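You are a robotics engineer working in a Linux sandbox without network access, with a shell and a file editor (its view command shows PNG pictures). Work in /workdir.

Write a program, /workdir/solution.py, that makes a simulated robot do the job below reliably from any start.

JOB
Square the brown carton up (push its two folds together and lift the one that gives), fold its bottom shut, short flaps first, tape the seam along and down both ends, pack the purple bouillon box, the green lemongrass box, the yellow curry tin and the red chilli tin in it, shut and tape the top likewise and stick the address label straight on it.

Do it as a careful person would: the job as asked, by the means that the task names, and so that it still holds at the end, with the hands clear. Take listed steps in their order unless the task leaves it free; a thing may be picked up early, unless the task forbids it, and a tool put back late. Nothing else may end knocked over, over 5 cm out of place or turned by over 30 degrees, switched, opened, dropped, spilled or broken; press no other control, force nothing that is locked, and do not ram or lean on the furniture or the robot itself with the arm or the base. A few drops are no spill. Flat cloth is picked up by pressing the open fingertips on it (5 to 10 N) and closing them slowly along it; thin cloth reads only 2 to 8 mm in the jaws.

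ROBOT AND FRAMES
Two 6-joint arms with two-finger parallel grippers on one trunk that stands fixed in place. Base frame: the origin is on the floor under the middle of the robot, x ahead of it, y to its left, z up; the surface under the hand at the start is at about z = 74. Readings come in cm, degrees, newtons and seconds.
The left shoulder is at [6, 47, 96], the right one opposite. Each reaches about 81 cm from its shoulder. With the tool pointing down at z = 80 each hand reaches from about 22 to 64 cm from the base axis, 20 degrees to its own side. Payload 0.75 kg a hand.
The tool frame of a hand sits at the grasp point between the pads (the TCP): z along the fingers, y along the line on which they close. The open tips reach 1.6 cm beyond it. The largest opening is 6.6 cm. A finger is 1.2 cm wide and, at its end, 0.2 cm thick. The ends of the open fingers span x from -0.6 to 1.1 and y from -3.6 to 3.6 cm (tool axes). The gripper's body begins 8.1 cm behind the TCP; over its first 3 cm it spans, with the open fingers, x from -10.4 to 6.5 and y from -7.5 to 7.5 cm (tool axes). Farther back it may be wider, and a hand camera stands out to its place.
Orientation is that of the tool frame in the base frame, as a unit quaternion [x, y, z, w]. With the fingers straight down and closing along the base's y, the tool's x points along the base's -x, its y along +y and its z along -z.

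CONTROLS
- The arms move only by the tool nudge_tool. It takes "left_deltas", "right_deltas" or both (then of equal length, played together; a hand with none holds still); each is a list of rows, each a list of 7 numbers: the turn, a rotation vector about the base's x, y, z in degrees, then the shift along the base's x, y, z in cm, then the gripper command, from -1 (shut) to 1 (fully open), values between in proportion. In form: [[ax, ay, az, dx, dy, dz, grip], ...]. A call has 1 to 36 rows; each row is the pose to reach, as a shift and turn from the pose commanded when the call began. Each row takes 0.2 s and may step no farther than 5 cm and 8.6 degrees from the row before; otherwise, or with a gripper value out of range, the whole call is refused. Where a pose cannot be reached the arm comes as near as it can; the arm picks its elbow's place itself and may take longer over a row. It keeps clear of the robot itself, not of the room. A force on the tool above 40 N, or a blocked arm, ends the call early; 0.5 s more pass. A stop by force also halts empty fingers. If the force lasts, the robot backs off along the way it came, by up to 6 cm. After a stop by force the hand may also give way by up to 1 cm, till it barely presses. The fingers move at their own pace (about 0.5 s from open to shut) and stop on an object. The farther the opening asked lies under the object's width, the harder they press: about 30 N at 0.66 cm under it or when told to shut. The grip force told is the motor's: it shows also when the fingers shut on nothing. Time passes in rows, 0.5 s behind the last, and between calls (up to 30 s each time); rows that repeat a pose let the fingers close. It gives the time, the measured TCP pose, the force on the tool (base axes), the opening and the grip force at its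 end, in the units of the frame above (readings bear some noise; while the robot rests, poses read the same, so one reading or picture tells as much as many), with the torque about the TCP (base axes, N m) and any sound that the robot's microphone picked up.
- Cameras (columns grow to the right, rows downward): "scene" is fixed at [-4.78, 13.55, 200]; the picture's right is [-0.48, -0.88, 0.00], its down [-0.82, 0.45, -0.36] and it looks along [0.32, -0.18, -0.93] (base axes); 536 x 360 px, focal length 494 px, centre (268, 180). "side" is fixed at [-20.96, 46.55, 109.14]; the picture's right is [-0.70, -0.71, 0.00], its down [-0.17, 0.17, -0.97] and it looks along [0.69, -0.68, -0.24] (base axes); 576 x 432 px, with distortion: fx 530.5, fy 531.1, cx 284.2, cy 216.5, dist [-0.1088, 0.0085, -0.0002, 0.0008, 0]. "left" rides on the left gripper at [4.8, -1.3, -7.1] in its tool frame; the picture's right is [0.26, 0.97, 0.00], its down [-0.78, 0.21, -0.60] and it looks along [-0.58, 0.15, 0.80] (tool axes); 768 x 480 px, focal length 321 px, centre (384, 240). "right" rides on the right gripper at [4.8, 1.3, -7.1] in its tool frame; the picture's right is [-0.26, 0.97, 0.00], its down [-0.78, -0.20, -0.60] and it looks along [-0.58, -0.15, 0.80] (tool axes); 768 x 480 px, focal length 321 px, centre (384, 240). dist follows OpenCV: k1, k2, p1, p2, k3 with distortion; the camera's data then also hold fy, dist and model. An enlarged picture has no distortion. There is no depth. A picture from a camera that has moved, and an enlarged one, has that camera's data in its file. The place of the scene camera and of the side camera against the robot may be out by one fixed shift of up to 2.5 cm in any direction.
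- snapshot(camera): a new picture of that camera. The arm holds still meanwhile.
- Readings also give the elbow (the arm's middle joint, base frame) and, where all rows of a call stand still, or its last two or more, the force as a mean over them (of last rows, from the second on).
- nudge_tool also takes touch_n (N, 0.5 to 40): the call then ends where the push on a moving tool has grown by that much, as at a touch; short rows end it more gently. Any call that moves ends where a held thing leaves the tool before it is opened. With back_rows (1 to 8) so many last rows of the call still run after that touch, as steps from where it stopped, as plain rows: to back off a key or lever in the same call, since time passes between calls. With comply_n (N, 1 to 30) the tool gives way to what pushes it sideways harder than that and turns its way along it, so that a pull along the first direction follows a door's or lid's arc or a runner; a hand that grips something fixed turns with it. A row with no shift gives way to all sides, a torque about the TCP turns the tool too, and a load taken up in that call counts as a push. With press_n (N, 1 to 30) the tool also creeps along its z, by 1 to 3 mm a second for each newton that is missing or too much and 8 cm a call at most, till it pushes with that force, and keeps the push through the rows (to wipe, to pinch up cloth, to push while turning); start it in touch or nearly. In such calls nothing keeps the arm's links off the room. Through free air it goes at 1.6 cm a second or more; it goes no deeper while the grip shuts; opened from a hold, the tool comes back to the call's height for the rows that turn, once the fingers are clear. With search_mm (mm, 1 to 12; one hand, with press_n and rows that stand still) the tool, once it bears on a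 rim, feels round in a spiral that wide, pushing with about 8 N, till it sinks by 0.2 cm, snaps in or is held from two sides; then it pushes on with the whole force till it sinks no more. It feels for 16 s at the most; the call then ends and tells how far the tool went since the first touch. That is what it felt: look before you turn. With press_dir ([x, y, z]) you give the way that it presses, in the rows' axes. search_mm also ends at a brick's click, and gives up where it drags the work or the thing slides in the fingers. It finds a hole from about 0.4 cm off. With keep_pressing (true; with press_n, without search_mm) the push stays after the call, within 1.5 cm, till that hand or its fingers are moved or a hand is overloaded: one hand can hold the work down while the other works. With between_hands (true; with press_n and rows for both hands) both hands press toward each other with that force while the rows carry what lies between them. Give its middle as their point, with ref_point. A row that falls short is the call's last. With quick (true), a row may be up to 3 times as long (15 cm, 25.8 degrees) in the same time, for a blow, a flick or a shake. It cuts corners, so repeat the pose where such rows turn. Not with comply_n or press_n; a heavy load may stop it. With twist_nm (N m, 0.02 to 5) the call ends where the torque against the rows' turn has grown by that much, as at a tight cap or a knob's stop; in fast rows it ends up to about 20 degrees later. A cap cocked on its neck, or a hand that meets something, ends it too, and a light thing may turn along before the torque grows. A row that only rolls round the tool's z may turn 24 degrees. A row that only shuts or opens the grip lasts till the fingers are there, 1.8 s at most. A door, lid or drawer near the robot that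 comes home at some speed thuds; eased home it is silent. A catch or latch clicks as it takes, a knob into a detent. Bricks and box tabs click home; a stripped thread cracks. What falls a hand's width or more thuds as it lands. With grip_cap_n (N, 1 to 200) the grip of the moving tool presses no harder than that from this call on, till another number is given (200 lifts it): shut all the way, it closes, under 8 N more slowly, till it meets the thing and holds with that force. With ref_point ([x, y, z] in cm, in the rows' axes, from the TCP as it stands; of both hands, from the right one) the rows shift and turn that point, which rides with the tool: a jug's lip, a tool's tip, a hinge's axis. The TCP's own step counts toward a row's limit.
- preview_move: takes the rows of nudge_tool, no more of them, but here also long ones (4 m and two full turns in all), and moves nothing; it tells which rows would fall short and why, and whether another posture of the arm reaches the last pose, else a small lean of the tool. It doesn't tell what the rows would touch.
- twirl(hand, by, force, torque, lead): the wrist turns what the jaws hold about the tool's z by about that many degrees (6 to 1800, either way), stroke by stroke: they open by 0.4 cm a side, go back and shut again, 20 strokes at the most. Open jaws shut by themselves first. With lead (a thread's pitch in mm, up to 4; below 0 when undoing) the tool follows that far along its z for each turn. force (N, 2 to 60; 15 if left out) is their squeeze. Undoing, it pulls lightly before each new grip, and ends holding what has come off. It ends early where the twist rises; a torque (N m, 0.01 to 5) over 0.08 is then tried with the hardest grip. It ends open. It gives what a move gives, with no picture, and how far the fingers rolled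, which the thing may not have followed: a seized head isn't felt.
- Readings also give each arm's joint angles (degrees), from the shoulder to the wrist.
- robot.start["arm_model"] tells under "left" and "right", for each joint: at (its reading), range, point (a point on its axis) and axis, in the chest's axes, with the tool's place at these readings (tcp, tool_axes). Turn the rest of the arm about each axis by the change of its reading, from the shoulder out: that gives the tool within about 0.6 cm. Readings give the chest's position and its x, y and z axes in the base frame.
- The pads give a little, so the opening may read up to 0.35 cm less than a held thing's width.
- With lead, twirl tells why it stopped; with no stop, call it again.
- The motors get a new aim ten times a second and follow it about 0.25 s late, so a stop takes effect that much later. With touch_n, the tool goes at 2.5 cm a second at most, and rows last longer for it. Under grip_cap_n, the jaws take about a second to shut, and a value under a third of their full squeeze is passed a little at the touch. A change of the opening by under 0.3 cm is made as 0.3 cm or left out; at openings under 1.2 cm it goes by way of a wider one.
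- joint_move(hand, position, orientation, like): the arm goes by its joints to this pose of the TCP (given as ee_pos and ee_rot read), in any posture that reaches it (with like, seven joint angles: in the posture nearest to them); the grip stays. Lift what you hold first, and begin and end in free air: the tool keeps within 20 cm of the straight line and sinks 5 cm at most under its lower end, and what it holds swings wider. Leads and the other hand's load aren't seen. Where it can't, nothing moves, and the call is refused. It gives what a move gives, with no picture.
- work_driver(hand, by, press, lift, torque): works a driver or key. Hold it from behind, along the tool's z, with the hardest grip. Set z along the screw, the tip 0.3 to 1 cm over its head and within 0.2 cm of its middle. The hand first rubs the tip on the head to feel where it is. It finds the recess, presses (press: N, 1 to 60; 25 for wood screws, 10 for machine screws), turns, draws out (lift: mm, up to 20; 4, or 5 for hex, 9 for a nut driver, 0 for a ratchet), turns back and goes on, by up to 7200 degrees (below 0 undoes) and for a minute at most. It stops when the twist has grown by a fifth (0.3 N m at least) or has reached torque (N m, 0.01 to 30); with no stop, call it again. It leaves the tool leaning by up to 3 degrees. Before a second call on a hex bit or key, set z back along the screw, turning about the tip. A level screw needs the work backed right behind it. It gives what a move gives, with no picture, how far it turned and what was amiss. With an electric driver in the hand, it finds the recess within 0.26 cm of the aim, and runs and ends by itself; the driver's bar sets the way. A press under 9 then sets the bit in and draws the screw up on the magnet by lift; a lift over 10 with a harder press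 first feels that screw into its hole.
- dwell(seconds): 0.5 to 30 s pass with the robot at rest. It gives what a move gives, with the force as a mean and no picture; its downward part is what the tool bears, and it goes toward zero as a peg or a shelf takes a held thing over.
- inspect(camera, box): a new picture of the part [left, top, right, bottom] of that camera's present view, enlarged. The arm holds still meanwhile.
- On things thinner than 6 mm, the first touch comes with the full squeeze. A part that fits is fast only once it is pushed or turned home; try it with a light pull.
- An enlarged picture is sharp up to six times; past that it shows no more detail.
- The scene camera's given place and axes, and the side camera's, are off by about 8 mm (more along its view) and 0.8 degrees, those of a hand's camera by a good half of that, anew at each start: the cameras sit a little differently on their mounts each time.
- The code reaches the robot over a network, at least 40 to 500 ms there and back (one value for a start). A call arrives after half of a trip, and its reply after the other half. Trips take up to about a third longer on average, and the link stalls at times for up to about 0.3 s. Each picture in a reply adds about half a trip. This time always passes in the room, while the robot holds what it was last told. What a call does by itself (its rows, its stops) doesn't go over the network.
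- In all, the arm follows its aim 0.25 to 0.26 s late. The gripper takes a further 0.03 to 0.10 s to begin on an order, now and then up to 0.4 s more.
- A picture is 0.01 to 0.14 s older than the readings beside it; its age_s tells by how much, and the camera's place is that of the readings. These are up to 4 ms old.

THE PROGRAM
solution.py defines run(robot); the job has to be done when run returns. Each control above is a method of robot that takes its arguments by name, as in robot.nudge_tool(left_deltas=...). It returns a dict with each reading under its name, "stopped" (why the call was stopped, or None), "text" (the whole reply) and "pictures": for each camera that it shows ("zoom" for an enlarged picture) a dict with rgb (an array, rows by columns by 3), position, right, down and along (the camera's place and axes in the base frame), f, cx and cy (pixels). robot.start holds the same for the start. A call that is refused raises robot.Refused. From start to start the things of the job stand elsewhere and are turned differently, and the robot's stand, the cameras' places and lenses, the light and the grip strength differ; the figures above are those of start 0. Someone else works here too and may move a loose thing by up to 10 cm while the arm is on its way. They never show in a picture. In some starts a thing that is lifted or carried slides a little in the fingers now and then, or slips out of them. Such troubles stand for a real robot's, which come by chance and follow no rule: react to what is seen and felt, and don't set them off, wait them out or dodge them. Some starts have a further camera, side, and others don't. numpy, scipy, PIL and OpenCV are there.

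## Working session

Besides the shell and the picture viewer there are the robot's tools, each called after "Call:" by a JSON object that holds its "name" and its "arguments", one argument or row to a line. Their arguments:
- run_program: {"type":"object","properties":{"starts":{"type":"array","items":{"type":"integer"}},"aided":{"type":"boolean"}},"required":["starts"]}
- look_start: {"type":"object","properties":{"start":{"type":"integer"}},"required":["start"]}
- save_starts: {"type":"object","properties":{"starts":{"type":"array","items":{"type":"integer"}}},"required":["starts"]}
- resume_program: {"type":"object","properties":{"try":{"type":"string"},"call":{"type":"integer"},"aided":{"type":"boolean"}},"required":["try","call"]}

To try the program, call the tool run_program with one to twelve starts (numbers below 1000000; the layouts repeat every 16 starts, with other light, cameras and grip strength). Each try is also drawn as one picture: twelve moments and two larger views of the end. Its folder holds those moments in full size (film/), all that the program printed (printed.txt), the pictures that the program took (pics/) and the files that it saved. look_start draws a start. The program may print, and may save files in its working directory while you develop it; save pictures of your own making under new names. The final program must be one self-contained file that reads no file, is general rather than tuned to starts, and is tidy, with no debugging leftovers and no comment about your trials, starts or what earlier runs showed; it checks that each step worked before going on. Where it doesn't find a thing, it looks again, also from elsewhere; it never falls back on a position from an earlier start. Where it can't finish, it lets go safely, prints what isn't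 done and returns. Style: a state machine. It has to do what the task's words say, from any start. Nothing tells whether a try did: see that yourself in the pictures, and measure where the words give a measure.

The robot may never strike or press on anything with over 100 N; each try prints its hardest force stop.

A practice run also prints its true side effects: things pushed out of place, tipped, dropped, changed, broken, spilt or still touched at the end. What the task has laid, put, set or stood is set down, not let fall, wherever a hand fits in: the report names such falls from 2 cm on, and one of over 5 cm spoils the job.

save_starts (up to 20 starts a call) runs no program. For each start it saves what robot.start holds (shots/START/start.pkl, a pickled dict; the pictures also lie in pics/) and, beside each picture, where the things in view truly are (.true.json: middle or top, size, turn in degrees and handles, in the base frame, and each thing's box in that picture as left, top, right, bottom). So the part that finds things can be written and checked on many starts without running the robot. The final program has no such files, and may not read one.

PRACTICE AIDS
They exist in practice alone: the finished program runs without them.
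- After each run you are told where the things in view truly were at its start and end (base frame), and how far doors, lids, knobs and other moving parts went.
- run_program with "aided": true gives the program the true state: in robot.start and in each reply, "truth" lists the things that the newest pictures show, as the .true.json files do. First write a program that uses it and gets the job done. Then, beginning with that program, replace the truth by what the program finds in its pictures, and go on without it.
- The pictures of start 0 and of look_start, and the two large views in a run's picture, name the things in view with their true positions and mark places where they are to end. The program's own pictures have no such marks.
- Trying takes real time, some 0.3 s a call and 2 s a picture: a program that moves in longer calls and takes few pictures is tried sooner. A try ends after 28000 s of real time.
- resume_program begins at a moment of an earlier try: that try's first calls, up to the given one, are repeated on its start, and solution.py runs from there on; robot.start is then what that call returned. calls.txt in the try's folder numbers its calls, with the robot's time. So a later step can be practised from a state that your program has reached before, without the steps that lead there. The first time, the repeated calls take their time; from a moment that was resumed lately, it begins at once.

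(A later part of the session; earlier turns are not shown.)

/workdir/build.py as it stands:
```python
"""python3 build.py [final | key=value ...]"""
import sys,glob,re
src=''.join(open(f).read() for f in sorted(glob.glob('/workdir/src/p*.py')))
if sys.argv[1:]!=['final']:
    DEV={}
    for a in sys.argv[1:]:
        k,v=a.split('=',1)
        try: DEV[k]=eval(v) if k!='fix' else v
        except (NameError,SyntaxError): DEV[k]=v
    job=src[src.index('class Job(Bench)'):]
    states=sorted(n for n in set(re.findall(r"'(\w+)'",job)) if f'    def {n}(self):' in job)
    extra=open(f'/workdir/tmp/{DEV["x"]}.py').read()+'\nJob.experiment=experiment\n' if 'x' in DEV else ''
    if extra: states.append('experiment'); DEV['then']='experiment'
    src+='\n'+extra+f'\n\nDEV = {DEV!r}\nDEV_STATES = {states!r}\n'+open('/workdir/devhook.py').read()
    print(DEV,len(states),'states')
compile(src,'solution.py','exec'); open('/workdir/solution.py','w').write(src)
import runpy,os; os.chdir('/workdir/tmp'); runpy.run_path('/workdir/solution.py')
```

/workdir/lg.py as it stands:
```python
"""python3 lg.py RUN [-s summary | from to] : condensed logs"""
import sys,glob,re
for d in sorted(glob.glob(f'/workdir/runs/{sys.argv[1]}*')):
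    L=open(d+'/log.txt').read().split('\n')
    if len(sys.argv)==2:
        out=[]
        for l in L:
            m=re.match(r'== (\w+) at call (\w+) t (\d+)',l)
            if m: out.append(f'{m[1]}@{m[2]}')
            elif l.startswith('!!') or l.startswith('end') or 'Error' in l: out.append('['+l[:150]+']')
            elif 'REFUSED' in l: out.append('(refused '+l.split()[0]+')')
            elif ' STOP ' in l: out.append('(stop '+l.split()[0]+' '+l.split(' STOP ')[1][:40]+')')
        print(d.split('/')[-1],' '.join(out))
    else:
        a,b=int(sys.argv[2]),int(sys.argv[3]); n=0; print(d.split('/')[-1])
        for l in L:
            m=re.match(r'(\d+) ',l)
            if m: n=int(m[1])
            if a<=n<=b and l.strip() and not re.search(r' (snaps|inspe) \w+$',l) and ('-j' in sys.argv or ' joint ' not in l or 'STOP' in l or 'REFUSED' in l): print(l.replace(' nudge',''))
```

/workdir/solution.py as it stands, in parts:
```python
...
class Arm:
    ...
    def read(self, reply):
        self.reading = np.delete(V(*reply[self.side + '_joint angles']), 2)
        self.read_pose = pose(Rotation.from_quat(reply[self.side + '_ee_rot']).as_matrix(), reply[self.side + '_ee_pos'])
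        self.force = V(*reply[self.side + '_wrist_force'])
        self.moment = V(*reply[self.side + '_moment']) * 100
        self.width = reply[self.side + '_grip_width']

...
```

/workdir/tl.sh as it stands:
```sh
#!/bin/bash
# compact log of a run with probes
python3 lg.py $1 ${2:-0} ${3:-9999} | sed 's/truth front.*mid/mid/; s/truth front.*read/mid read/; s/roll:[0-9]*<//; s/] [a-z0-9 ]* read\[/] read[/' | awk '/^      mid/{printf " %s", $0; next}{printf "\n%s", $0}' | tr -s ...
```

```bash
cd /workdir && ./tl.sh 149_start150 0 999 150 | grep -v "fit.*\(purple\|green\|yellow\|card\)\|truth" | head -60
```

```text
149_start150
resumed /workdir/runs/147_start150/job_130.3_make_room.pkl [0. 0. 0.]
== make_room at call 96 t 0 cpu 0
 fit 102_005 red share 0.83 n 44 x[61.2 0.6 0. ] sd 0.08 | tin [61.1, 0.6, 75.8] 130.0 t0
 make_room:1512 no_plan:1324
!! make_room: no free place for the goods
106 138s clear:1370<let_go:1385 R2 tip[33 -69.5 104.8] lag[0 -0 0] a0 F[2 -1 1] w6.60
107 139s clear:1370<let_go:1385 L2 tip[32.9 69.8 104.9] lag[0.1 0 -0.1] a0 F[4 4 1] w6.60
== make_room at call 107 t 139 cpu 2
 fit 113_010 red share 0.91 n 48 x[61.2 0.6 -0. ] sd 0.08 | tin [61.1, 0.6, 75.8] 130.0 t0
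114 144s make_room:1519 R1 tip[33 -69.5 104.8] lag[0 -0.1 0.1] a0 F[1 -1 0] w6.60
117 149s make_room:1522 R3 tip[35.7 -12.7 75.5] lag[0.3 0.4 0.5] a1 F[1 3 3] w6.60
118 150s make_room:1523 R2 tip[35.7 -12.8 75.4] lag[0.3 0.4 0.2] a1 F[-3 -2 3] w6.60
119 151s make_room:1523 R2 tip[35.8 -12.7 75.4] lag[0.3 0.3 -0.1] a0 F[-6 -7 9] w6.60
120 153s make_room:1523 R2 tip[36 -12.4 75.4] lag[0.1 0.1 -0.5] a0 F[-7 -8 16] w6.60
121 156s make_room:1525 R14 tip[46.1 -11.1 75.4] lag[0.5 -1.1 -0.7] a1 F[-11 -5 10] w6.60
122 158s make_room:1526 R4 tip[46.6 -12.4 81.2] lag[-0 0.1 0.5] a0 F[0 -0 -5] w6.60
== make_room at call 123 t 161 cpu 4
 fit 131_017 red share 0.89 n 47 x[61.2 0.6 -0. ] sd 0.08 | tin [61.1, 0.6, 75.8] 130.0 t0
== stand_up at call 123 t 161 cpu 5
stopped
end t 161 cpu 5
```

```bash
cd /workdir && python3 build.py src=147_start150 call=96 troubles=6
```

```text
{'src': '147_start150', 'call': 96, 'troubles': 6} 20 states
```

Call:
{"name": "resume_program", "arguments": {
  "try": "147_start150",
  "call": 96,
  "aided": true
}}

```text
start 150: the program ran to its end; ended at 1250 s after 683 calls; force stops 0; side effects: none; picture: runs/150_start150/film.png
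truly, at the start (base frame, cm): brown carton middle [37.5, -5.0, 74.2], turned -102.0 degrees; purple bouillon box middle [31.8, 18.1, 75.6], turned 37.0 degrees; brown carton inside top [33.2, -4.1, 81.8], turned -102.0 degrees; green lemongrass box middle [44.8, 26.2, 75.7], turned -152.0 degrees; yellow curry tin middle [45.3, 13.7, 75.9], turned 52.0 degrees; red chilli tin middle [55.3, 8.2, 75.8], turned 130.0 degrees; address label middle [60.6, 20.3, 81.5], turned -89.0 degrees; brown carton back wall middle [34.4, -19.7, 75.1], turned to 178.0 degrees (shut 90.0, open 0.0); brown carton back bottom flap middle [25.7, -17.9, 75.1], turned to 0.0 degrees (shut 90.0, open 0.0); brown carton left wall middle [38.2, -1.6, 74.8], turned to 2.0 degrees (shut 90.0, open 0.0); brown carton front bottom flap middle [28.8, -3.2, 74.2], turned to 0.0 degrees (shut 90.0, open 0.0); brown carton left bottom flap middle [29.9, 0.1, 74.8], turned to 0.0 degrees (shut 90.0, open 0.0); brown carton back top flap middle [43.1, -21.5, 75.1], turned to 0.0 degrees (shut 90.0, open 0.0); blue toothpick holder middle [26.2, 38.5, 76.9], turned -90.0 degrees; brown carton front top flap middle [46.2, -6.9, 74.2], turned to 0.0 degrees (shut 90.0, open 0.0); brown carton left top flap middle [46.6, -3.3, 74.8], turned to 0.0 degrees (shut 90.0, open 0.0)
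truly, at the end (base frame, cm): brown carton middle [47.3, -8.3, 79.2], turned -46.0 degrees; purple bouillon box middle [44.5, -10.9, 76.3], turned 138.0 degrees; brown carton inside top [41.8, -13.7, 74.8], turned -46.0 degrees; green lemongrass box middle [39.4, -16.0, 76.4], turned -46.0 degrees; yellow curry tin middle [44.8, -10.6, 79.8], turned 120.0 degrees; red chilli tin middle [39.7, -16.2, 79.9], turned 21.0 degrees; address label middle [44.4, -12.0, 84.5], turned -136.0 degrees; wooden leg middle [36.1, -69.4, 78.0], turned -90.0 degrees; wooden leg middle [36.1, -63.8, 78.0], turned -90.0 degrees; wooden leg middle [36.1, -75.0, 78.0], turned -90.0 degrees; wooden leg middle [36.1, -58.2, 78.0], turned -90.0 degrees; green dip pot middle [26.2, 62.2, 75.8], turned -90.0 degrees; thumb nut middle [29.1, -67.5, 74.6], turned -90.0 degrees; thumb nut middle [29.1, -61.9, 74.6], turned -90.0 degrees; snuffer lid middle [27.1, -75.4, 75.1], turned -90.0 degrees; broth cup lid middle [33.4, 58.0, 75.4], turned -90.0 degrees
truly, parts that move: brown carton back wall turns from 90 (shut) to 0 (open) degrees: 178 at the start, 45 to 178 on the way, 92.5 at the end; brown carton back bottom flap turns from 90 (shut) to 0 (open) degrees: 0 at the start, -27.9 to 90.4 on the way, 90 at the end; brown carton left wall turns from 90 (shut) to 0 (open) degrees: 2 at the start, 2 to 135 on the way, 87.5 at the end; brown carton front bottom flap turns from 90 (shut) to 0 (open) degrees: 0 at the start, -1.5 to 90.3 on the way, 90 at the end; brown carton left bottom flap turns from 90 (shut) to 0 (open) degrees: 0 at the start, 0 to 153.1 on the way, 89.7 at the end; brown carton back top flap turns from 90 (shut) to 0 (open) degrees: 0 at the start, -53.7 to 90.4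 on the way, 90.3 at the end; brown carton front top flap turns from 90 (shut) to 0 (open) degrees: 0 at the start, -51.1 to 90.4 on the way, 90.3 at the end; brown carton left top flap turns from 90 (shut) to 0 (open) degrees: 0 at the start, 0 to 159.3 on the way, 90.5 at the end
make_room: no free place for the goods
The carton is packed, taped and labelled.
```

```bash
cd /workdir && grep '^!!\|^==' runs/150_start150/log.txt | cut -c1-100 | tr '\n' ';'; ./tl.sh 150_start150 0 999 150 | grep "take:\|set_down\|release" | grep " L[0-9]" | tail -14
```

```text
== make_room at call 96 t 0 cpu 0;!! make_room: no free place for the goods;== make_room at call 107 t 138 cpu 2;== make_room at call 123 t 160 cpu 4;== stand_up at call 123 t 160 cpu 5;== square at call 159 t 220 cpu 5;== short_flaps at call 177 t 270 cpu 5;== long_flaps at call 223 t 348 cpu 8;== fetch_gun at call 245 t 384 cpu 8;== hang_gun at call 256 t 404 cpu 10;== tape at call 260 t 409 cpu 10;== return_gun at call 303 t 481 cpu 11;== find_gun at call 310 t 505 cpu 11;== check_tape at call 311 t 508 cpu 12;== turn_over at call 325 t 527 cpu 12;== open_top at call 339 t 557 cpu 13;== pack at call 375 t 617 cpu 14;== pack at call 399 t 649 cpu 17;== pack at call 432 t 693 cpu 18;== pack at call 457 t 728 cpu 21;== pack at call 491 t 778 cpu 24;== pack at call 514 t 810 cpu 25;== pack at call 545 t 852 cpu 26;== pack at call 568 t 888 cpu 29;== short_flaps at call 598 t 929 cpu 30;== long_flaps at call 640 t 1003 cpu 31;== fetch_gun at call 663 t 1042 cpu 33;== hang_gun at call 674 t 1064 cpu 34;== tape at call 684 t 1077 cpu 35;== return_gun at call 727 t 1148 cpu 36;== find_gun at call 734 t 1173 cpu 36;== check_tape at call 735 t 1176 cpu 37;== stick_label at call 749 t 1195 cpu 37;== check_label at call 777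 t 1249 cpu 38;!! The carton is packed, taped and labelled.;511 804s set_down:1266<pack:2207 L5 tip[40.3 12.2 75.4] lag[0.1 -0.2 -0.1] a1 F[2 -1 1] w5.08
512 806s release:1259<pack:2207 L2 tip[40.3 12.3 75.3] lag[0.1 -0.3 0 ] a1 F[2 -1 2] w5.97
513 807s set_down:1270<pack:2207 L4 tip[40.4 12 82.4] lag[0 -0.1 -0.1] a0 F[1 -1 -5] w5.97
552 862s take:1229<pack:2207 L1 tip[32.9 69.8 104.8] lag[0.3 0.1 -0.1] a0 F[2 2 -1] w6.28
555 867s take:1231<pack:2207 L2 tip[62.1 0.7 79.6] lag[0.1 -0 0 ] a0 F[-4 2 2] w6.28
557 868s take:1234<pack:2207 L2 tip[61.6 1.3 78.2] lag[0.3 -0.2 0.8] a1 F[13 -10 -5] w6.28
558 870s take:1235<pack:2207 L2 tip[61.9 1.1 79.2] lag[0.2 -0.1 0.6] a0 F[1 -2 -4] w6.28
559 871s take:1239<pack:2207 L4 tip[62.1 1.1 76.9] lag[-0 -0.2 0.1] a0 F[-10 7 4] w6.28
560 873s take:1239<pack:2207 L3 tip[62.1 1.2 75.1] lag[0 -0.2 0.1] a1 F[-9 7 4] w6.28
561 875s take:1242<pack:2207 L4 tip[62.1 1.2 75.1] lag[0 -0.2 0.1] a0 F[-6 6 3] w4.38
562 876s take:1250<pack:2207 L4 tip[62.1 1.2 80.5] lag[-0 -0.2 0.6] a0 F[12 -10 -7] w4.38
565 882s set_down:1266<pack:2207 L6 tip[40.6 11.7 75.6] lag[-0.2 0.3 -0.5] a0 F[-3 3 4] w4.38
566 883s release:1259<pack:2207 L2 tip[40.6 11.5 75.6] lag[-0.2 0.4 -0.5] a1 F[-2 2 6] w5.38
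567 885s set_down:1270<pack:2207 L4 tip[40.5 11.6 83 ] lag[-0.1 0.4 -0.8] a1 F[2 -4 -5] w5.38
```

```bash
cd /workdir && python3 build.py final && cp -r src tmp/src_151 && wc solution.py && python3 -c "import ast;ast.parse(open('solution.py').read())" && (python3 -m pyflakes solution.py 2>&1 | head); grep -n "open(\|truth\|pickle\|imwrite" solution.py | head; sed -n 1,30p solution.py; df -h /workdir | tail -1
```

```text
  2327  15309 119109 solution.py
python3.13: No module named pyflakes
"""Erects a carton, tapes its bottom, packs it, tapes its top and labels it.

Lengths are in cm and angles in degrees; a pose is a 4 x 4 matrix in the base frame.
The job is a state machine (class Job). It first calibrates both arms and the scene
camera against the flat carton and then works from models fitted to the pictures.
"""
from itertools import combinations, product

import cv2
import numpy as np
from scipy.spatial.transform import Rotation

X, Y, Z = np.eye(3)
TABLE = 74.0
TIP = 1.6
OPEN = 6.6


class Trouble(Exception):
    """A step did not work."""


# ------------------------------------------------------------------ geometry

def V(*values):
    return np.array(values, float)


def norm(v):
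    return float(np.linalg.norm(v))
/dev/vda        252G   11G   71G  13% /
```

Call:
{"name": "run_program", "arguments": {
  "starts": [160,161,162,163,164,165,166,167,169,170,171,172]
}}

```text
start 160: the program ran to its end; ended at 1184 s after 837 calls; force stops 0; side effects: none; picture: runs/151_start160/film.png
truly, at the start (base frame, cm): brown carton middle [40.6, -16.9, 74.2], turned -94.0 degrees; purple bouillon box middle [26.2, 4.3, 75.6], turned 63.0 degrees; brown carton inside top [36.1, -16.6, 81.8], turned -94.0 degrees; green lemongrass box middle [30.8, 15.3, 75.7], turned -166.0 degrees; yellow curry tin middle [44.7, 1.9, 75.9], turned -104.0 degrees; red chilli tin middle [35.7, 1.9, 75.8], turned -130.0 degrees; address label middle [54.2, 8.5, 81.5], turned -88.0 degrees; brown carton back wall middle [39.4, -31.9, 75.1], turned to 178.0 degrees (shut 90.0, open 0.0); brown carton back bottom flap middle [30.5, -31.2, 75.1], turned to 0.0 degrees (shut 90.0, open 0.0); brown carton left wall middle [40.8, -13.4, 74.8], turned to 2.0 degrees (shut 90.0, open 0.0); brown carton front bottom flap middle [31.7, -16.2, 74.2], turned to 0.0 degrees (shut 90.0, open 0.0); brown carton left bottom flap middle [32.4, -12.8, 74.8], turned to 0.0 degrees (shut 90.0, open 0.0); brown carton right wall middle [39.1, -35.4, 74.4], turned to 2.0 degrees (shut 90.0, open 0.0); brown carton back top flap middle [48.2, -32.5, 75.1], turned to 0.0 degrees (shut 90.0, open 0.0); brown carton front top flap middle [49.4, -17.6, 74.2], turned to 0.0 degrees (shut 90.0, open 0.0); brown carton right bottom flap middle [30.7, -34.7, 74.4], turned to -0.0 degrees (shut 90.0, open 0.0)
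truly, at the end (base frame, cm): brown carton middle [45.9, -9.3, 79.2], turned -43.0 degrees; purple bouillon box middle [43.5, -12.0, 76.3], turned 145.0 degrees; brown carton inside top [40.7, -15.0, 74.8], turned -43.0 degrees; green lemongrass box middle [38.4, -17.4, 76.4], turned -42.0 degrees; yellow curry tin middle [44.8, -12.2, 79.8], turned 155.0 degrees; red chilli tin middle [39.2, -17.4, 79.9], turned 143.0 degrees; address label middle [43.3, -13.6, 84.5], turned -132.0 degrees; wooden leg middle [36.1, -68.2, 78.0], turned -90.0 degrees; wooden leg middle [36.1, -73.8, 78.0], turned -90.0 degrees; wooden leg middle [36.1, -79.4, 78.0], turned -90.0 degrees; thumb nut middle [29.1, -66.3, 74.6], turned -90.0 degrees; thumb nut middle [29.1, -71.9, 74.6], turned -90.0 degrees; wooden leg middle [36.1, -85.0, 78.0], turned -90.0 degrees; thumb nut middle [29.1, -77.5, 74.6], turned -90.0 degrees; green dip pot middle [26.2, 52.2, 75.8], turned -90.0 degrees; steel drip dish middle [49.6, -68.5, 75.0], turned -90.0 degrees
truly, parts that move: brown carton back wall turns from 90 (shut) to 0 (open) degrees: 178 at the start, 45 to 178 on the way, 92.5 at the end; brown carton back bottom flap turns from 90 (shut) to 0 (open) degrees: 0 at the start, -28.6 to 90.4 on the way, 90 at the end; brown carton left wall turns from 90 (shut) to 0 (open) degrees: 2 at the start, 2 to 135 on the way, 87.5 at the end; brown carton front bottom flap turns from 90 (shut) to 0 (open) degrees: 0 at the start, -1.5 to 90.4 on the way, 90 at the end; brown carton left bottom flap turns from 90 (shut) to 0 (open) degrees: 0 at the start, 0 to 154.3 on the way, 89.7 at the end; brown carton right wall turns from 90 (shut) to 0 (open) degrees: 2 at the start, 2 to 89.4 on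 the way, 87.5 at the end; brown carton back top flap turns from 90 (shut) to 0 (open) degrees: 0 at the start, -53.3 to 90.4 on the way, 90.3 at the end; brown carton front top flap turns from 90 (shut) to 0 (open) degrees: 0 at the start, -53.1 to 90.4 on the way, 90.4 at the end
make_room: the red chilli tin is not where it was
pack: the hand has met something over the red chilli tin
pack: the hand has met something over the red chilli tin
The carton is packed, taped and labelled.

start 161: the program ran to its end; ended at 1194 s after 738 calls; force stops 0; side effects: none; picture: runs/151_start161/film.png
truly, at the start (base frame, cm): brown carton middle [32.5, -17.5, 74.2], turned -98.0 degrees; purple bouillon box middle [30.4, 2.6, 75.6], turned 13.0 degrees; brown carton inside top [28.1, -16.9, 81.8], turned -98.0 degrees; green lemongrass box middle [33.7, 12.2, 75.7], turned -3.0 degrees; yellow curry tin middle [43.0, 2.7, 75.9], turned -91.0 degrees; red chilli tin middle [45.0, 14.2, 75.8], turned 139.0 degrees; address label middle [57.8, 9.5, 81.5], turned -85.0 degrees; brown carton back wall middle [30.5, -32.3, 75.1], turned to 178.0 degrees (shut 90.0, open 0.0); brown carton back top flap middle [39.3, -33.5, 75.1], turned to 0.0 degrees (shut 90.0, open 0.0); brown carton left wall middle [33.0, -14.0, 74.8], turned to 2.0 degrees (shut 90.0, open 0.0); brown carton front top flap middle [41.3, -18.7, 74.2], turned to 0.0 degrees (shut 90.0, open 0.0); brown carton left top flap middle [41.4, -15.1, 74.8], turned to 0.0 degrees (shut 90.0, open 0.0); blue toothpick holder middle [26.2, 28.5, 76.9], turned -90.0 degrees; brown carton right wall middle [30.0, -35.8, 74.4], turned to 2.0 degrees (shut 90.0, open 0.0); black pepper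 shaker middle [33.4, 31.5, 76.8], turned -90.0 degrees; brown carton back bottom flap middle [21.7, -31.1, 75.1], turned to 0.0 degrees (shut 90.0, open 0.0)
truly, at the end (base frame, cm): brown carton middle [47.5, -6.9, 79.2], turned -48.0 degrees; purple bouillon box middle [44.9, -9.3, 76.3], turned 139.0 degrees; brown carton inside top [41.8, -12.0, 74.8], turned -48.0 degrees; green lemongrass box middle [39.5, -14.6, 76.4], turned 134.0 degrees; yellow curry tin middle [45.4, -8.7, 79.8], turned 78.0 degrees; red chilli tin middle [39.5, -14.8, 79.9], turned 33.0 degrees; address label middle [44.8, -10.3, 84.5], turned -139.0 degrees; wooden leg middle [36.1, -68.2, 78.0], turned -90.0 degrees; wooden leg middle [36.1, -79.4, 78.0], turned -90.0 degrees; wooden leg middle [36.1, -85.0, 78.0], turned -90.0 degrees; green dip pot middle [26.2, 52.2, 75.8], turned -90.0 degrees; steel drip dish middle [49.6, -68.5, 75.0], turned -90.0 degrees; red tape gun middle [47.5, -54.4, 76.9], turned -1.0 degrees; broth cup lid middle [33.4, 48.0, 75.4], turned -90.0 degrees; thumb nut middle [35.6, -90.7, 74.6], turned -90.0 degrees; black support ring middle [50.1, -84.5, 74.5], turned -90.0 degrees
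truly, parts that move: brown carton back wall turns from 90 (shut) to 0 (open) degrees: 178 at the start, 45 to 178 on the way, 92.5 at the end; brown carton back top flap turns from 90 (shut) to 0 (open) degrees: 0 at the start, -54.1 to 90.5 on the way, 90.4 at the end; brown carton left wall turns from 90 (shut) to 0 (open) degrees: 2 at the start, 2 to 135 on the way, 87.5 at the end; brown carton front top flap turns from 90 (shut) to 0 (open) degrees: 0 at the start, -53.1 to 90.5 on the way, 90.4 at the end; brown carton left top flap turns from 90 (shut) to 0 (open) degrees: 0 at the start, 0 to 158.3 on the way, 94.5 at the end; brown carton right wall turns from 90 (shut) to 0 (open) degrees: 2 at the start, 2 to 135 on the way, 87.5 at the end; brown carton back bottom flap turns from 90 (shut) to 0 (open) degrees: 0 at the start, -28.1 to 90.4 on the way, 90 at the end; brown carton right top flap turns from 90 (shut) to 0 (open) degrees: -0 at the start, -0 to 157.4 on the way, 95.5 at the end
The carton is packed, taped and labelled.

start 162: the program ran to its end; ended at 1670 s after 1111 calls; force stops 2, the hardest at 40 N; side effects: st dish was pushed out of place; picture: runs/151_start162/film.png
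truly, at the start (base frame, cm): brown carton middle [41.9, -12.8, 74.2], turned -96.0 degrees; purple bouillon box middle [27.1, 11.5, 75.6], turned -2.0 degrees; brown carton inside top [37.4, -12.4, 81.8], turned -96.0 degrees; green lemongrass box middle [29.8, 23.0, 75.7], turned 155.0 degrees; yellow curry tin middle [44.5, 10.6, 75.9], turned -79.0 degrees; red chilli tin middle [46.4, 19.6, 75.8], turned -160.0 degrees; address label middle [55.1, 8.5, 81.5], turned -84.0 degrees; brown carton left bottom flap middle [33.8, -8.4, 74.8], turned to 0.0 degrees (shut 90.0, open 0.0); blue toothpick holder middle [26.2, 33.5, 76.9], turned -90.0 degrees; brown carton front bottom flap middle [33.1, -11.9, 74.2], turned to 0.0 degrees (shut 90.0, open 0.0); label feeder middle [57.6, 8.7, 77.7], turned -84.0 degrees; black pepper shaker middle [33.4, 36.5, 76.8], turned -90.0 degrees; brown carton left wall middle [42.3, -9.4, 74.8], turned to 2.0 degrees (shut 90.0, open 0.0); brown carton back bottom flap middle [31.4, -26.8, 75.1], turned to 0.0 degrees (shut 90.0, open 0.0); brown carton left top flap middle [50.7, -10.3, 74.8], turned to 0.0 degrees (shut 90.0, open 0.0); small sherry glass middle [26.2, 40.5, 76.8], turned -90.0 degrees
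truly, at the end (base frame, cm): brown carton middle [46.9, -8.3, 79.2], turned -46.0 degrees; purple bouillon box middle [44.1, -11.4, 76.3], turned -43.0 degrees; brown carton inside top [41.4, -13.6, 74.8], turned -46.0 degrees; green lemongrass box middle [39.1, -16.4, 76.4], turned -45.0 degrees; yellow curry tin middle [45.0, -10.4, 79.8], turned -12.0 degrees; red chilli tin middle [39.4, -16.4, 79.9], turned 90.0 degrees; address label middle [44.1, -12.2, 84.5], turned -137.0 degrees; wooden leg middle [36.1, -68.8, 78.0], turned -90.0 degrees; wooden leg middle [36.1, -74.4, 78.0], turned -90.0 degrees; wooden leg middle [36.1, -63.2, 78.0], turned -90.0 degrees; wooden leg middle [36.1, -80.0, 78.0], turned -90.0 degrees; thumb nut middle [29.1, -66.9, 74.6], turned -90.0 degrees; thumb nut middle [29.1, -72.5, 74.6], turned -90.0 degrees; thumb nut middle [29.1, -61.3, 74.6], turned -90.0 degrees; green dip pot middle [26.2, 57.2, 75.8], turned -90.0 degrees; snuffer lid middle [27.1, -80.4, 75.1], turned -90.0 degrees
truly, parts that move: brown carton left bottom flap turns from 90 (shut) to 0 (open) degrees: 0 at the start, 0 to 153.5 on the way, 89.7 at the end; brown carton front bottom flap turns from 90 (shut) to 0 (open) degrees: 0 at the start, -1 to 90.4 on the way, 90 at the end; brown carton left wall turns from 90 (shut) to 0 (open) degrees: 2 at the start, 2 to 135 on the way, 87.5 at the end; brown carton back bottom flap turns from 90 (shut) to 0 (open) degrees: 0 at the start, -28.4 to 90.5 on the way, 90 at the end; brown carton left top flap turns from 90 (shut) to 0 (open) degrees: 0 at the start, 0 to 159 on the way, 94.6 at the end; brown carton back wall turns from 90 (shut) to 0 (open) degrees: 178 at the start, 45 to 178 on the way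, 92.5 at the end; brown carton front top flap turns from 90 (shut) to 0 (open) degrees: 0 at the start, -53 to 90.4 on the way, 90.4 at the end; brown carton back top flap turns from 90 (shut) to 0 (open) degrees: 0 at the start, -53.4 to 90.5 on the way, 90.3 at the end
fetch_gun: the tape gun is not where it was
fetch_gun: missed the gun's handle
fetch_gun: missed the gun's handle
fetch_gun: missed the gun's handle
fetch_gun: stopped in row 2 (right hand): the force on the tool passed its limit at 40 N (the readings are from after the stop); the commanded pose is now the measured one
hang_gun: cannot see how the gun hangs
pack: the yellow curry tin is not where it was
fetch_gun: the tape gun is not where it was
fetch_gun: missed the gun's handle
fetch_gun: the tape gun is not where it was
fetch_gun: missed the gun's handle
tape: stopped in row 2 (right hand): the force on the tool passed its limit at 40 N (the readings are from after the stop); the commanded pose is now the measured one
The carton is packed, taped and labelled.

start 163: the program ran to its end; ended at 1140 s after 742 calls; force stops 0; side effects: none; picture: runs/151_start163/film.png
truly, at the start (base frame, cm): brown carton middle [37.2, -6.5, 74.2], turned -88.0 degrees; purple bouillon box middle [46.4, 21.8, 75.6], turned 165.0 degrees; brown carton inside top [32.8, -6.7, 81.8], turned -88.0 degrees; green lemongrass box middle [31.7, 21.8, 75.7], turned -159.0 degrees; yellow curry tin middle [35.4, 10.9, 75.9], turned 41.0 degrees; red chilli tin middle [56.0, -1.8, 75.8], turned 156.0 degrees; address label middle [58.0, 18.8, 81.5], turned -80.0 degrees; brown carton left wall middle [37.1, -3.0, 74.8], turned to 2.0 degrees (shut 90.0, open 0.0); brown carton front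 bottom flap middle [28.3, -6.8, 74.2], turned to 0.0 degrees (shut 90.0, open 0.0); brown carton left bottom flap middle [28.6, -3.3, 74.8], turned to 0.0 degrees (shut 90.0, open 0.0); brown carton back wall middle [37.7, -21.5, 75.1], turned to 178.0 degrees (shut 90.0, open 0.0); brown carton back bottom flap middle [28.8, -21.8, 75.1], turned to 0.0 degrees (shut 90.0, open 0.0); brown carton left top flap middle [45.6, -2.8, 74.8], turned to 0.0 degrees (shut 90.0, open 0.0); brown carton front top flap middle [46.1, -6.3, 74.2], turned to 0.0 degrees (shut 90.0, open 0.0); brown carton back top flap middle [46.6, -21.2, 75.1], turned to 0.0 degrees (shut 90.0, open 0.0); blue toothpick holder middle [26.2, 38.5, 76.9], turned -90.0 degrees
truly, at the end (base frame, cm): brown carton middle [46.9, -7.9, 79.2], turned -45.0 degrees; purple bouillon box middle [44.1, -11.0, 76.3], turned 133.0 degrees; brown carton inside top [41.4, -13.2, 74.8], turned -45.0 degrees; green lemongrass box middle [39.5, -16.2, 76.4], turned 135.0 degrees; yellow curry tin middle [45.1, -10.1, 79.8], turned 115.0 degrees; red chilli tin middle [39.6, -15.9, 79.9], turned 88.0 degrees; address label middle [43.9, -11.5, 84.5], turned -135.0 degrees; wooden leg middle [36.1, -69.4, 78.0], turned -90.0 degrees; wooden leg middle [36.1, -63.8, 78.0], turned -90.0 degrees; wooden leg middle [36.1, -75.0, 78.0], turned -90.0 degrees; wooden leg middle [36.1, -58.2, 78.0], turned -90.0 degrees; green dip pot middle [26.2, 62.2, 75.8], turned -90.0 degrees; thumb nut middle [29.1, -67.5, 74.6], turned -90.0 degrees; thumb nut middle [29.1, -61.9, 74.6], turned -90.0 degrees; broth cup lid middle [33.4, 58.0, 75.4], turned -90.0 degrees; snuffer lid middle [27.1, -75.4, 75.1], turned -90.0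 degrees
truly, parts that move: brown carton left wall turns from 90 (shut) to 0 (open) degrees: 2 at the start, 2 to 135 on the way, 87.5 at the end; brown carton front bottom flap turns from 90 (shut) to 0 (open) degrees: 0 at the start, -0.6 to 90.4 on the way, 90 at the end; brown carton left bottom flap turns from 90 (shut) to 0 (open) degrees: 0 at the start, 0 to 154.5 on the way, 89.7 at the end; brown carton back wall turns from 90 (shut) to 0 (open) degrees: 178 at the start, 45 to 178 on the way, 92.5 at the end; brown carton back bottom flap turns from 90 (shut) to 0 (open) degrees: 0 at the start, -27.7 to 90.5 on the way, 90 at the end; brown carton left top flap turns from 90 (shut) to 0 (open) degrees: 0 at the start, 0 to 154.7 on the way, 92.6 at the end; brown carton front top flap turns from 90 (shut) to 0 (open) degrees: 0 at the start, -53.1 to 90.4 on the way, 90.4 at the end; brown carton back top flap turns from 90 (shut) to 0 (open) degrees: 0 at the start, -54 to 90.4 on the way, 90.3 at the end
The carton is packed, taped and labelled.

start 164: the program ran to its end; ended at 1166 s after 745 calls; force stops 0; side effects: none; picture: runs/151_start164/film.png
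truly, at the start (base frame, cm): brown carton middle [38.2, -7.2, 74.2], turned -80.0 degrees; purple bouillon box middle [37.1, 15.9, 75.6], turned -93.0 degrees; brown carton inside top [33.8, -8.0, 81.8], turned -80.0 degrees; green lemongrass box middle [35.2, 26.6, 75.7], turned -9.0 degrees; yellow curry tin middle [47.3, 11.6, 75.9], turned 154.0 degrees; red chilli tin middle [47.1, 21.9, 75.8], turned 43.0 degrees; address label middle [57.5, 16.6, 81.5], turned -80.0 degrees; brown carton left wall middle [37.5, -3.8, 74.8], turned to 2.0 degrees (shut 90.0, open 0.0); brown carton left bottom flap middle [29.2, -5.3, 74.8], turned to 0.0 degrees (shut 90.0, open 0.0); brown carton front bottom flap middle [29.4, -8.8, 74.2], turned to 0.0 degrees (shut 90.0, open 0.0); brown carton left top flap middle [45.9, -2.3, 74.8], turned to 0.0 degrees (shut 90.0, open 0.0); brown carton front top flap middle [46.9, -5.7, 74.2], turned to 0.0 degrees (shut 90.0, open 0.0); black pepper shaker middle [38.4, 41.5, 76.8], turned -90.0 degrees; blue toothpick holder middle [31.2, 38.5, 76.9], turned -90.0 degrees; brown carton back wall middle [40.8, -22.0, 75.1], turned to 178.0 degrees (shut 90.0, open 0.0); brown carton back bottom flap middle [32.1, -23.6, 75.1], turned to 0.0 degrees (shut 90.0, open 0.0)
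truly, at the end (base frame, cm): brown carton middle [46.7, -8.8, 79.2], turned -44.0 degrees; purple bouillon box middle [44.2, -11.5, 76.3], turned -38.0 degrees; brown carton inside top [41.4, -14.3, 74.8], turned -44.0 degrees; green lemongrass box middle [38.6, -16.7, 76.4], turned 136.0 degrees; yellow curry tin middle [43.9, -12.0, 79.8], turned -134.0 degrees; red chilli tin middle [38.6, -17.4, 79.9], turned 117.0 degrees; address label middle [43.7, -12.9, 84.5], turned -135.0 degrees; wooden leg middle [41.1, -69.4, 78.0], turned -90.0 degrees; wooden leg middle [41.1, -63.8, 78.0], turned -90.0 degrees; wooden leg middle [41.1, -75.0, 78.0], turned -90.0 degrees; green dip pot middle [31.2, 62.2, 75.8], turned -90.0 degrees; wooden leg middle [41.1, -58.2, 78.0], turned -90.0 degrees; thumb nut middle [34.1, -67.5, 74.6], turned -90.0 degrees; snuffer lid middle [32.1, -75.4, 75.1], turned -90.0 degrees; thumb nut middle [34.1, -61.9, 74.6], turned -90.0 degrees; broth cup lid middle [38.4, 58.0, 75.4], turned -90.0 degrees
truly, parts that move: brown carton left wall turns from 90 (shut) to 0 (open) degrees: 2 at the start, 2 to 135 on the way, 87.5 at the end; brown carton left bottom flap turns from 90 (shut) to 0 (open) degrees: 0 at the start, 0 to 151.5 on the way, 89.7 at the end; brown carton front bottom flap turns from 90 (shut) to 0 (open) degrees: 0 at the start, -0.9 to 90.3 on the way, 90 at the end; brown carton left top flap turns from 90 (shut) to 0 (open) degrees: 0 at the start, 0 to 139.2 on the way, 90 at the end; brown carton front top flap turns from 90 (shut) to 0 (open) degrees: 0 at the start, -53 to 90.4 on the way, 90.4 at the end; brown carton back wall turns from 90 (shut) to 0 (open) degrees: 178 at the start, 45 to 178 on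 the way, 92.5 at the end; brown carton back bottom flap turns from 90 (shut) to 0 (open) degrees: 0 at the start, -27.8 to 90.4 on the way, 90 at the end; brown carton back top flap turns from 90 (shut) to 0 (open) degrees: 0 at the start, -53.9 to 90.3 on the way, 90.2 at the end
The carton is packed, taped and labelled.

start 165: the program ran to its end; ended at 1124 s after 847 calls; force stops 0; side effects: none; picture: runs/151_start165/film.png
truly, at the start (base frame, cm): brown carton middle [37.3, -12.5, 74.2], turned -80.0 degrees; purple bouillon box middle [39.0, 12.4, 75.6], turned 7.0 degrees; brown carton inside top [32.9, -13.3, 81.8], turned -80.0 degrees; green lemongrass box middle [26.5, 11.8, 75.7], turned 120.0 degrees; yellow curry tin middle [43.1, 4.2, 75.9], turned -90.0 degrees; red chilli tin middle [56.9, -12.1, 75.8], turned -135.0 degrees; address label middle [57.0, 12.3, 81.5], turned -114.0 degrees; blue toothpick holder middle [26.2, 28.5, 76.9], turned -90.0 degrees; black pepper shaker middle [33.4, 31.5, 76.8], turned -90.0 degrees; brown carton left bottom flap middle [28.3, -10.5, 74.8], turned to 0.0 degrees (shut 90.0, open 0.0); brown carton front bottom flap middle [28.5, -14.1, 74.2], turned to 0.0 degrees (shut 90.0, open 0.0); brown carton left wall middle [36.7, -9.1, 74.8], turned to 2.0 degrees (shut 90.0, open 0.0); brown carton back bottom flap middle [31.2, -28.8, 75.1], turned to 0.0 degrees (shut 90.0, open 0.0); small sherry glass middle [26.2, 35.5, 76.8], turned -90.0 degrees; brown carton back wall middle [39.9, -27.3, 75.1], turned to 178.0 degrees (shut 90.0, open 0.0); brown carton left top flap middle [45.0, -7.6, 74.8], turned to 0.0 degrees (shut 90.0, open 0.0)
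truly, at the end (base frame, cm): brown carton middle [47.5, -6.9, 79.2], turned -42.0 degrees; purple bouillon box middle [44.5, -9.3, 76.3], turned 142.0 degrees; brown carton inside top [42.4, -12.6, 74.8], turned -42.0 degrees; green lemongrass box middle [39.7, -15.0, 76.4], turned 134.0 degrees; yellow curry tin middle [45.8, -9.1, 79.8], turned -15.0 degrees; red chilli tin middle [40.4, -15.4, 79.9], turned -179.0 degrees; address label middle [45.0, -10.8, 84.5], turned -132.0 degrees; wooden leg middle [36.1, -68.2, 78.0], turned -90.0 degrees; wooden leg middle [36.1, -73.8, 78.0], turned -90.0 degrees; wooden leg middle [36.1, -79.4, 78.0], turned -90.0 degrees; thumb nut middle [29.1, -66.3, 74.6], turned -90.0 degrees; wooden leg middle [36.1, -85.0, 78.0], turned -90.0 degrees; green dip pot middle [26.2, 52.2, 75.8], turned -90.0 degrees; steel drip dish middle [49.6, -68.5, 75.0], turned -90.0 degrees; broth cup lid middle [33.4, 48.0, 75.4], turned -90.0 degrees; thumb nut middle [35.6, -90.7, 74.6], turned -90.0 degrees
truly, parts that move: brown carton left bottom flap turns from 90 (shut) to 0 (open) degrees: 0 at the start, 0 to 156.7 on the way, 89.7 at the end; brown carton front bottom flap turns from 90 (shut) to 0 (open) degrees: 0 at the start, -1.3 to 90.4 on the way, 90 at the end; brown carton left wall turns from 90 (shut) to 0 (open) degrees: 2 at the start, 2 to 135 on the way, 87.5 at the end; brown carton back bottom flap turns from 90 (shut) to 0 (open) degrees: 0 at the start, -30 to 90.5 on the way, 90 at the end; brown carton back wall turns from 90 (shut) to 0 (open) degrees: 178 at the start, 45 to 178 on the way, 92.5 at the end; brown carton left top flap turns from 90 (shut) to 0 (open) degrees: 0 at the start, 0 to 139 on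 the way, 90 at the end; brown carton front top flap turns from 90 (shut) to 0 (open) degrees: 0 at the start, -52.8 to 90.4 on the way, 90.3 at the end; brown carton right bottom flap turns from 90 (shut) to 0 (open) degrees: -0 at the start, -0.7 to 158.5 on the way, 89.7 at the end
make_room: stopped in row 4 (right hand): the held thing left the tool; the commanded pose is now the measured one
while letting go: lost the red chilli tin
while letting go: lost the red chilli tin
pack: stopped in row 4 (right hand): the held thing left the tool; the commanded pose is now the measured one
while letting go: lost the green lemongrass box
while letting go: lost the green lemongrass box
The carton is packed, taped and labelled.

start 166: the program ran to its end; ended at 1059 s after 754 calls; force stops 0; side effects: none; picture: runs/151_start166/film.png
truly, at the start (base frame, cm): brown carton middle [37.5, -5.0, 74.2], turned -102.0 degrees; purple bouillon box middle [31.8, 18.1, 75.6], turned 37.0 degrees; brown carton inside top [33.2, -4.1, 81.8], turned -102.0 degrees; green lemongrass box middle [44.8, 26.2, 75.7], turned -152.0 degrees; yellow curry tin middle [45.3, 13.7, 75.9], turned 52.0 degrees; red chilli tin middle [55.3, 8.2, 75.8], turned 130.0 degrees; address label middle [60.6, 20.3, 81.5], turned -89.0 degrees; brown carton left wall middle [38.2, -1.6, 74.8], turned to 2.0 degrees (shut 90.0, open 0.0); brown carton left bottom flap middle [29.9, 0.1, 74.8], turned to 0.0 degrees (shut 90.0, open 0.0); brown carton front bottom flap middle [28.8, -3.2, 74.2], turned to 0.0 degrees (shut 90.0, open 0.0); brown carton back wall middle [34.4, -19.7, 75.1], turned to 178.0 degrees (shut 90.0, open 0.0); brown carton left top flap middle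 [46.6, -3.4, 74.8], turned to 0.0 degrees (shut 90.0, open 0.0); brown carton front top flap middle [46.2, -6.9, 74.2], turned to 0.0 degrees (shut 90.0, open 0.0); brown carton back bottom flap middle [25.7, -17.9, 75.1], turned to 0.0 degrees (shut 90.0, open 0.0); brown carton back top flap middle [43.1, -21.5, 75.1], turned to 0.0 degrees (shut 90.0, open 0.0); blue toothpick holder middle [26.2, 38.5, 76.9], turned -90.0 degrees
truly, at the end (base frame, cm): brown carton middle [47.1, -8.3, 79.2], turned -43.0 degrees; purple bouillon box middle [45.1, -10.9, 76.3], turned 130.0 degrees; brown carton inside top [41.9, -13.9, 74.8], turned -43.0 degrees; green lemongrass box middle [39.7, -16.1, 76.4], turned 137.0 degrees; yellow curry tin middle [45.0, -10.1, 79.8], turned 165.0 degrees; red chilli tin middle [39.3, -16.4, 79.9], turned 26.0 degrees; address label middle [44.4, -12.3, 84.6], turned -133.0 degrees; wooden leg middle [36.1, -69.4, 78.0], turned -90.0 degrees; wooden leg middle [36.1, -63.8, 78.0], turned -90.0 degrees; wooden leg middle [36.1, -75.0, 78.0], turned -90.0 degrees; wooden leg middle [36.1, -58.2, 78.0], turned -90.0 degrees; green dip pot middle [26.2, 62.2, 75.8], turned -90.0 degrees; thumb nut middle [29.1, -67.5, 74.6], turned -90.0 degrees; thumb nut middle [29.1, -61.9, 74.6], turned -90.0 degrees; snuffer lid middle [27.1, -75.4, 75.1], turned -90.0 degrees; broth cup lid middle [33.4, 58.0, 75.4], turned -90.0 degrees
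truly, parts that move: brown carton left wall turns from 90 (shut) to 0 (open) degrees: 2 at the start, 2 to 135 on the way, 87.5 at the end; brown carton left bottom flap turns from 90 (shut) to 0 (open) degrees: 0 at the start, 0 to 157.6 on the way, 89.7 at the end; brown carton front bottom flap turns from 90 (shut) to 0 (open) degrees: 0 at the start, 0 to 90.4 on the way, 90 at the end; brown carton back wall turns from 90 (shut) to 0 (open) degrees: 178 at the start, 45 to 178 on the way, 92.5 at the end; brown carton left top flap turns from 90 (shut) to 0 (open) degrees: 0 at the start, 0 to 152 on the way, 90.3 at the end; brown carton front top flap turns from 90 (shut) to 0 (open) degrees: 0 at the start, -53.7 to 90.4 on the way, 90.4 at the end; brown carton back bottom flap turns from 90 (shut) to 0 (open) degrees: 0 at the start, -25.7 to 90.5 on the way, 90 at the end; brown carton back top flap turns from 90 (shut) to 0 (open) degrees: 0 at the start, -53.2 to 90.5 on the way, 90.3 at the end
pack: the yellow curry tin is not where it was
The carton is packed, taped and labelled.

start 167: the program ran to its end; ended at 1236 s after 799 calls; force stops 0; side effects: none; picture: runs/151_start167/film.png
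truly, at the start (base frame, cm): brown carton middle [49.2, -17.8, 74.2], turned -107.0 degrees; purple bouillon box middle [26.9, -7.8, 75.6], turned 107.0 degrees; brown carton inside top [45.0, -16.4, 81.8], turned -107.0 degrees; green lemongrass box middle [26.4, 12.0, 75.7], turned -57.0 degrees; yellow curry tin middle [42.3, 2.2, 75.9], turned -106.0 degrees; red chilli tin middle [44.3, 13.0, 75.8], turned 22.0 degrees; address label middle [55.7, 8.0, 81.5], turned -66.0 degrees; brown carton back bottom flap middle [36.3, -29.4, 75.1], turned to 0.0 degrees (shut 90.0, open 0.0); brown carton front bottom flap middle [40.8, -15.1, 74.2], turned to 0.0 degrees (shut 90.0, open 0.0); brown carton back wall middle [44.8, -32.1, 75.1], turned to 178.0 degrees (shut 90.0, open 0.0); brown carton left bottom flap middle [42.2, -11.9, 74.8], turned to 0.0 degrees (shut 90.0, open 0.0); brown carton right bottom flap middle [35.6, -32.9, 74.4], turned to -0.0 degrees (shut 90.0, open 0.0); brown carton left wall middle [50.3, -14.4, 74.8], turned to 2.0 degrees (shut 90.0, open 0.0); brown carton back top flap middle [53.3, -34.7, 75.1], turned to 0.0 degrees (shut 90.0, open 0.0); brown carton front top flap middle [57.7, -20.4, 74.2], turned to 0.0 degrees (shut 90.0, open 0.0); brown carton left top flap middle [58.4, -16.9, 74.8], turned to 0.0 degrees (shut 90.0, open 0.0)
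truly, at the end (base frame, cm): brown carton middle [48.7, -11.6, 79.2], turned -49.0 degrees; purple bouillon box middle [45.6, -14.1, 76.3], turned -52.0 degrees; brown carton inside top [42.9, -16.7, 74.8], turned -49.0 degrees; green lemongrass box middle [40.6, -19.2, 76.4], turned 130.0 degrees; yellow curry tin middle [46.3, -13.1, 79.8], turned 146.0 degrees; red chilli tin middle [40.3, -18.8, 79.9], turned 96.0 degrees; address label middle [45.5, -15.6, 84.6], turned -140.0 degrees; wooden leg middle [36.1, -68.2, 78.0], turned -90.0 degrees; wooden leg middle [36.1, -73.8, 78.0], turned -90.0 degrees; wooden leg middle [36.1, -79.4, 78.0], turned -90.0 degrees; thumb nut middle [29.1, -71.9, 74.6], turned -90.0 degrees; thumb nut middle [29.1, -66.3, 74.6], turned -90.0 degrees; wooden leg middle [36.1, -85.0, 78.0], turned -90.0 degrees; thumb nut middle [29.1, -77.5, 74.6], turned -90.0 degrees; snuffer lid middle [27.1, -85.4, 75.1], turned -90.0 degrees; steel drip dish middle [49.6, -68.5, 75.0], turned -90.0 degrees
truly, parts that move: brown carton back bottom flap turns from 90 (shut) to 0 (open) degrees: 0 at the start, -24.4 to 90.4 on the way, 90 at the end; brown carton front bottom flap turns from 90 (shut) to 0 (open) degrees: 0 at the start, -1.1 to 90.4 on the way, 90 at the end; brown carton back wall turns from 90 (shut) to 0 (open) degrees: 178 at the start, 45 to 178 on the way, 92.5 at the end; brown carton left bottom flap turns from 90 (shut) to 0 (open) degrees: 0 at the start, 0 to 152.4 on the way, 89.7 at the end; brown carton right bottom flap turns from 90 (shut) to 0 (open) degrees: -0 at the start, -0.2 to 155.5 on the way, 89.7 at the end; brown carton left wall turns from 90 (shut) to 0 (open) degrees: 2 at the start, 2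 to 135 on the way, 87.5 at the end; brown carton back top flap turns from 90 (shut) to 0 (open) degrees: 0 at the start, -53.8 to 90.4 on the way, 90.3 at the end; brown carton front top flap turns from 90 (shut) to 0 (open) degrees: 0 at the start, -53.9 to 90.5 on the way, 90.4 at the end
The carton is packed, taped and labelled.

start 169: the program ran to its end; ended at 1415 s after 834 calls; force stops 0; side effects: none; picture: runs/151_start169/film.png
truly, at the start (base frame, cm): brown carton middle [48.3, -12.5, 74.2], turned -102.0 degrees; purple bouillon box middle [27.0, -9.3, 75.6], turned -124.0 degrees; brown carton inside top [43.9, -11.6, 81.8], turned -102.0 degrees; green lemongrass box middle [29.4, 8.9, 75.7], turned 153.0 degrees; yellow curry tin middle [44.8, 7.2, 75.9], turned -115.0 degrees; red chilli tin middle [36.9, 17.5, 75.8], turned 82.0 degrees; address label middle [56.7, 9.0, 81.5], turned -103.0 degrees; brown carton back bottom flap middle [36.5, -25.3, 75.1], turned to 0.0 degrees (shut 90.0, open 0.0); brown carton right bottom flap middle [36.1, -28.8, 74.4], turned to -0.0 degrees (shut 90.0, open 0.0); brown carton back wall middle [45.2, -27.2, 75.1], turned to 178.0 degrees (shut 90.0, open 0.0); brown carton front bottom flap middle [39.6, -10.6, 74.2], turned to 0.0 degrees (shut 90.0, open 0.0); blue toothpick holder middle [26.2, 28.5, 76.9], turned -90.0 degrees; brown carton left bottom flap middle [40.7, -7.3, 74.8], turned to 0.0 degrees (shut 90.0, open 0.0); black pepper shaker middle [33.4, 31.5, 76.8], turned -90.0 degrees; brown carton left wall middle [49.0, -9.1, 74.8], turned to 2.0 degrees (shut 90.0, open 0.0); brown carton back top flap middle [53.9, -29.0, 75.1], turned to 0.0 degrees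 (shut 90.0, open 0.0)
truly, at the end (base frame, cm): brown carton middle [47.5, -7.4, 79.2], turned -46.0 degrees; purple bouillon box middle [44.9, -10.0, 76.3], turned 140.0 degrees; brown carton inside top [42.0, -12.8, 74.8], turned -46.0 degrees; green lemongrass box middle [39.9, -15.3, 76.4], turned -48.0 degrees; yellow curry tin middle [45.2, -10.0, 79.8], turned -53.0 degrees; red chilli tin middle [39.8, -15.5, 79.9], turned 159.0 degrees; address label middle [45.0, -10.9, 84.5], turned -136.0 degrees; wooden leg middle [36.1, -68.2, 78.0], turned -90.0 degrees; wooden leg middle [36.1, -79.4, 78.0], turned -90.0 degrees; wooden leg middle [36.1, -85.0, 78.0], turned -90.0 degrees; snuffer lid middle [27.1, -85.4, 75.1], turned -90.0 degrees; steel drip dish middle [49.6, -68.5, 75.0], turned -90.0 degrees; broth cup lid middle [33.4, 48.0, 75.4], turned -90.0 degrees; thumb nut middle [35.6, -90.7, 74.6], turned -90.0 degrees; black support ring middle [50.1, -84.5, 74.5], turned -90.0 degrees; yellow dip pot middle [26.2, 43.5, 75.8], turned -90.0 degrees
truly, parts that move: brown carton back bottom flap turns from 90 (shut) to 0 (open) degrees: 0 at the start, -26.7 to 90.4 on the way, 90 at the end; brown carton right bottom flap turns from 90 (shut) to 0 (open) degrees: -0 at the start, -0.1 to 155.4 on the way, 89.7 at the end; brown carton back wall turns from 90 (shut) to 0 (open) degrees: 178 at the start, 45 to 178 on the way, 92.5 at the end; brown carton front bottom flap turns from 90 (shut) to 0 (open) degrees: 0 at the start, 0 to 90.4 on the way, 90 at the end; brown carton left bottom flap turns from 90 (shut) to 0 (open) degrees: 0 at the start, 0 to 156.8 on the way, 89.7 at the end; brown carton left wall turns from 90 (shut) to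 0 (open) degrees: 2 at the start, 2 to 135 on the way, 87.5 at the end; brown carton back top flap turns from 90 (shut) to 0 (open) degrees: 0 at the start, -53.5 to 90.5 on the way, 90.3 at the end; brown carton front top flap turns from 90 (shut) to 0 (open) degrees: 0 at the start, -53.5 to 90.5 on the way, 90.5 at the end
make_room: stopped (left hand): the held thing left the tool; the commanded pose is now the measured one
while letting go: lost the purple bouillon box
while letting go: lost the purple bouillon box
pack: the yellow curry tin is not where it was
pack: stopped in row 4 (left hand): the held thing left the tool; the commanded pose is now the measured one
while letting go: lost the red chilli tin
while letting go: lost the red chilli tin
pack: stopped in row 4 (right hand): the held thing left the tool; the commanded pose is now the measured one
while letting go: lost the red chilli tin
while letting go: lost the red chilli tin
pack: stopped in row 4 (right hand): the held thing left the tool; the commanded pose is now the measured one
while letting go: lost the red chilli tin
while letting go: lost the red chilli tin
The carton is packed, taped and labelled.

start 170: the program ran to its end; ended at 1246 s after 705 calls; force stops 0; side effects: none; picture: runs/151_start170/film.png
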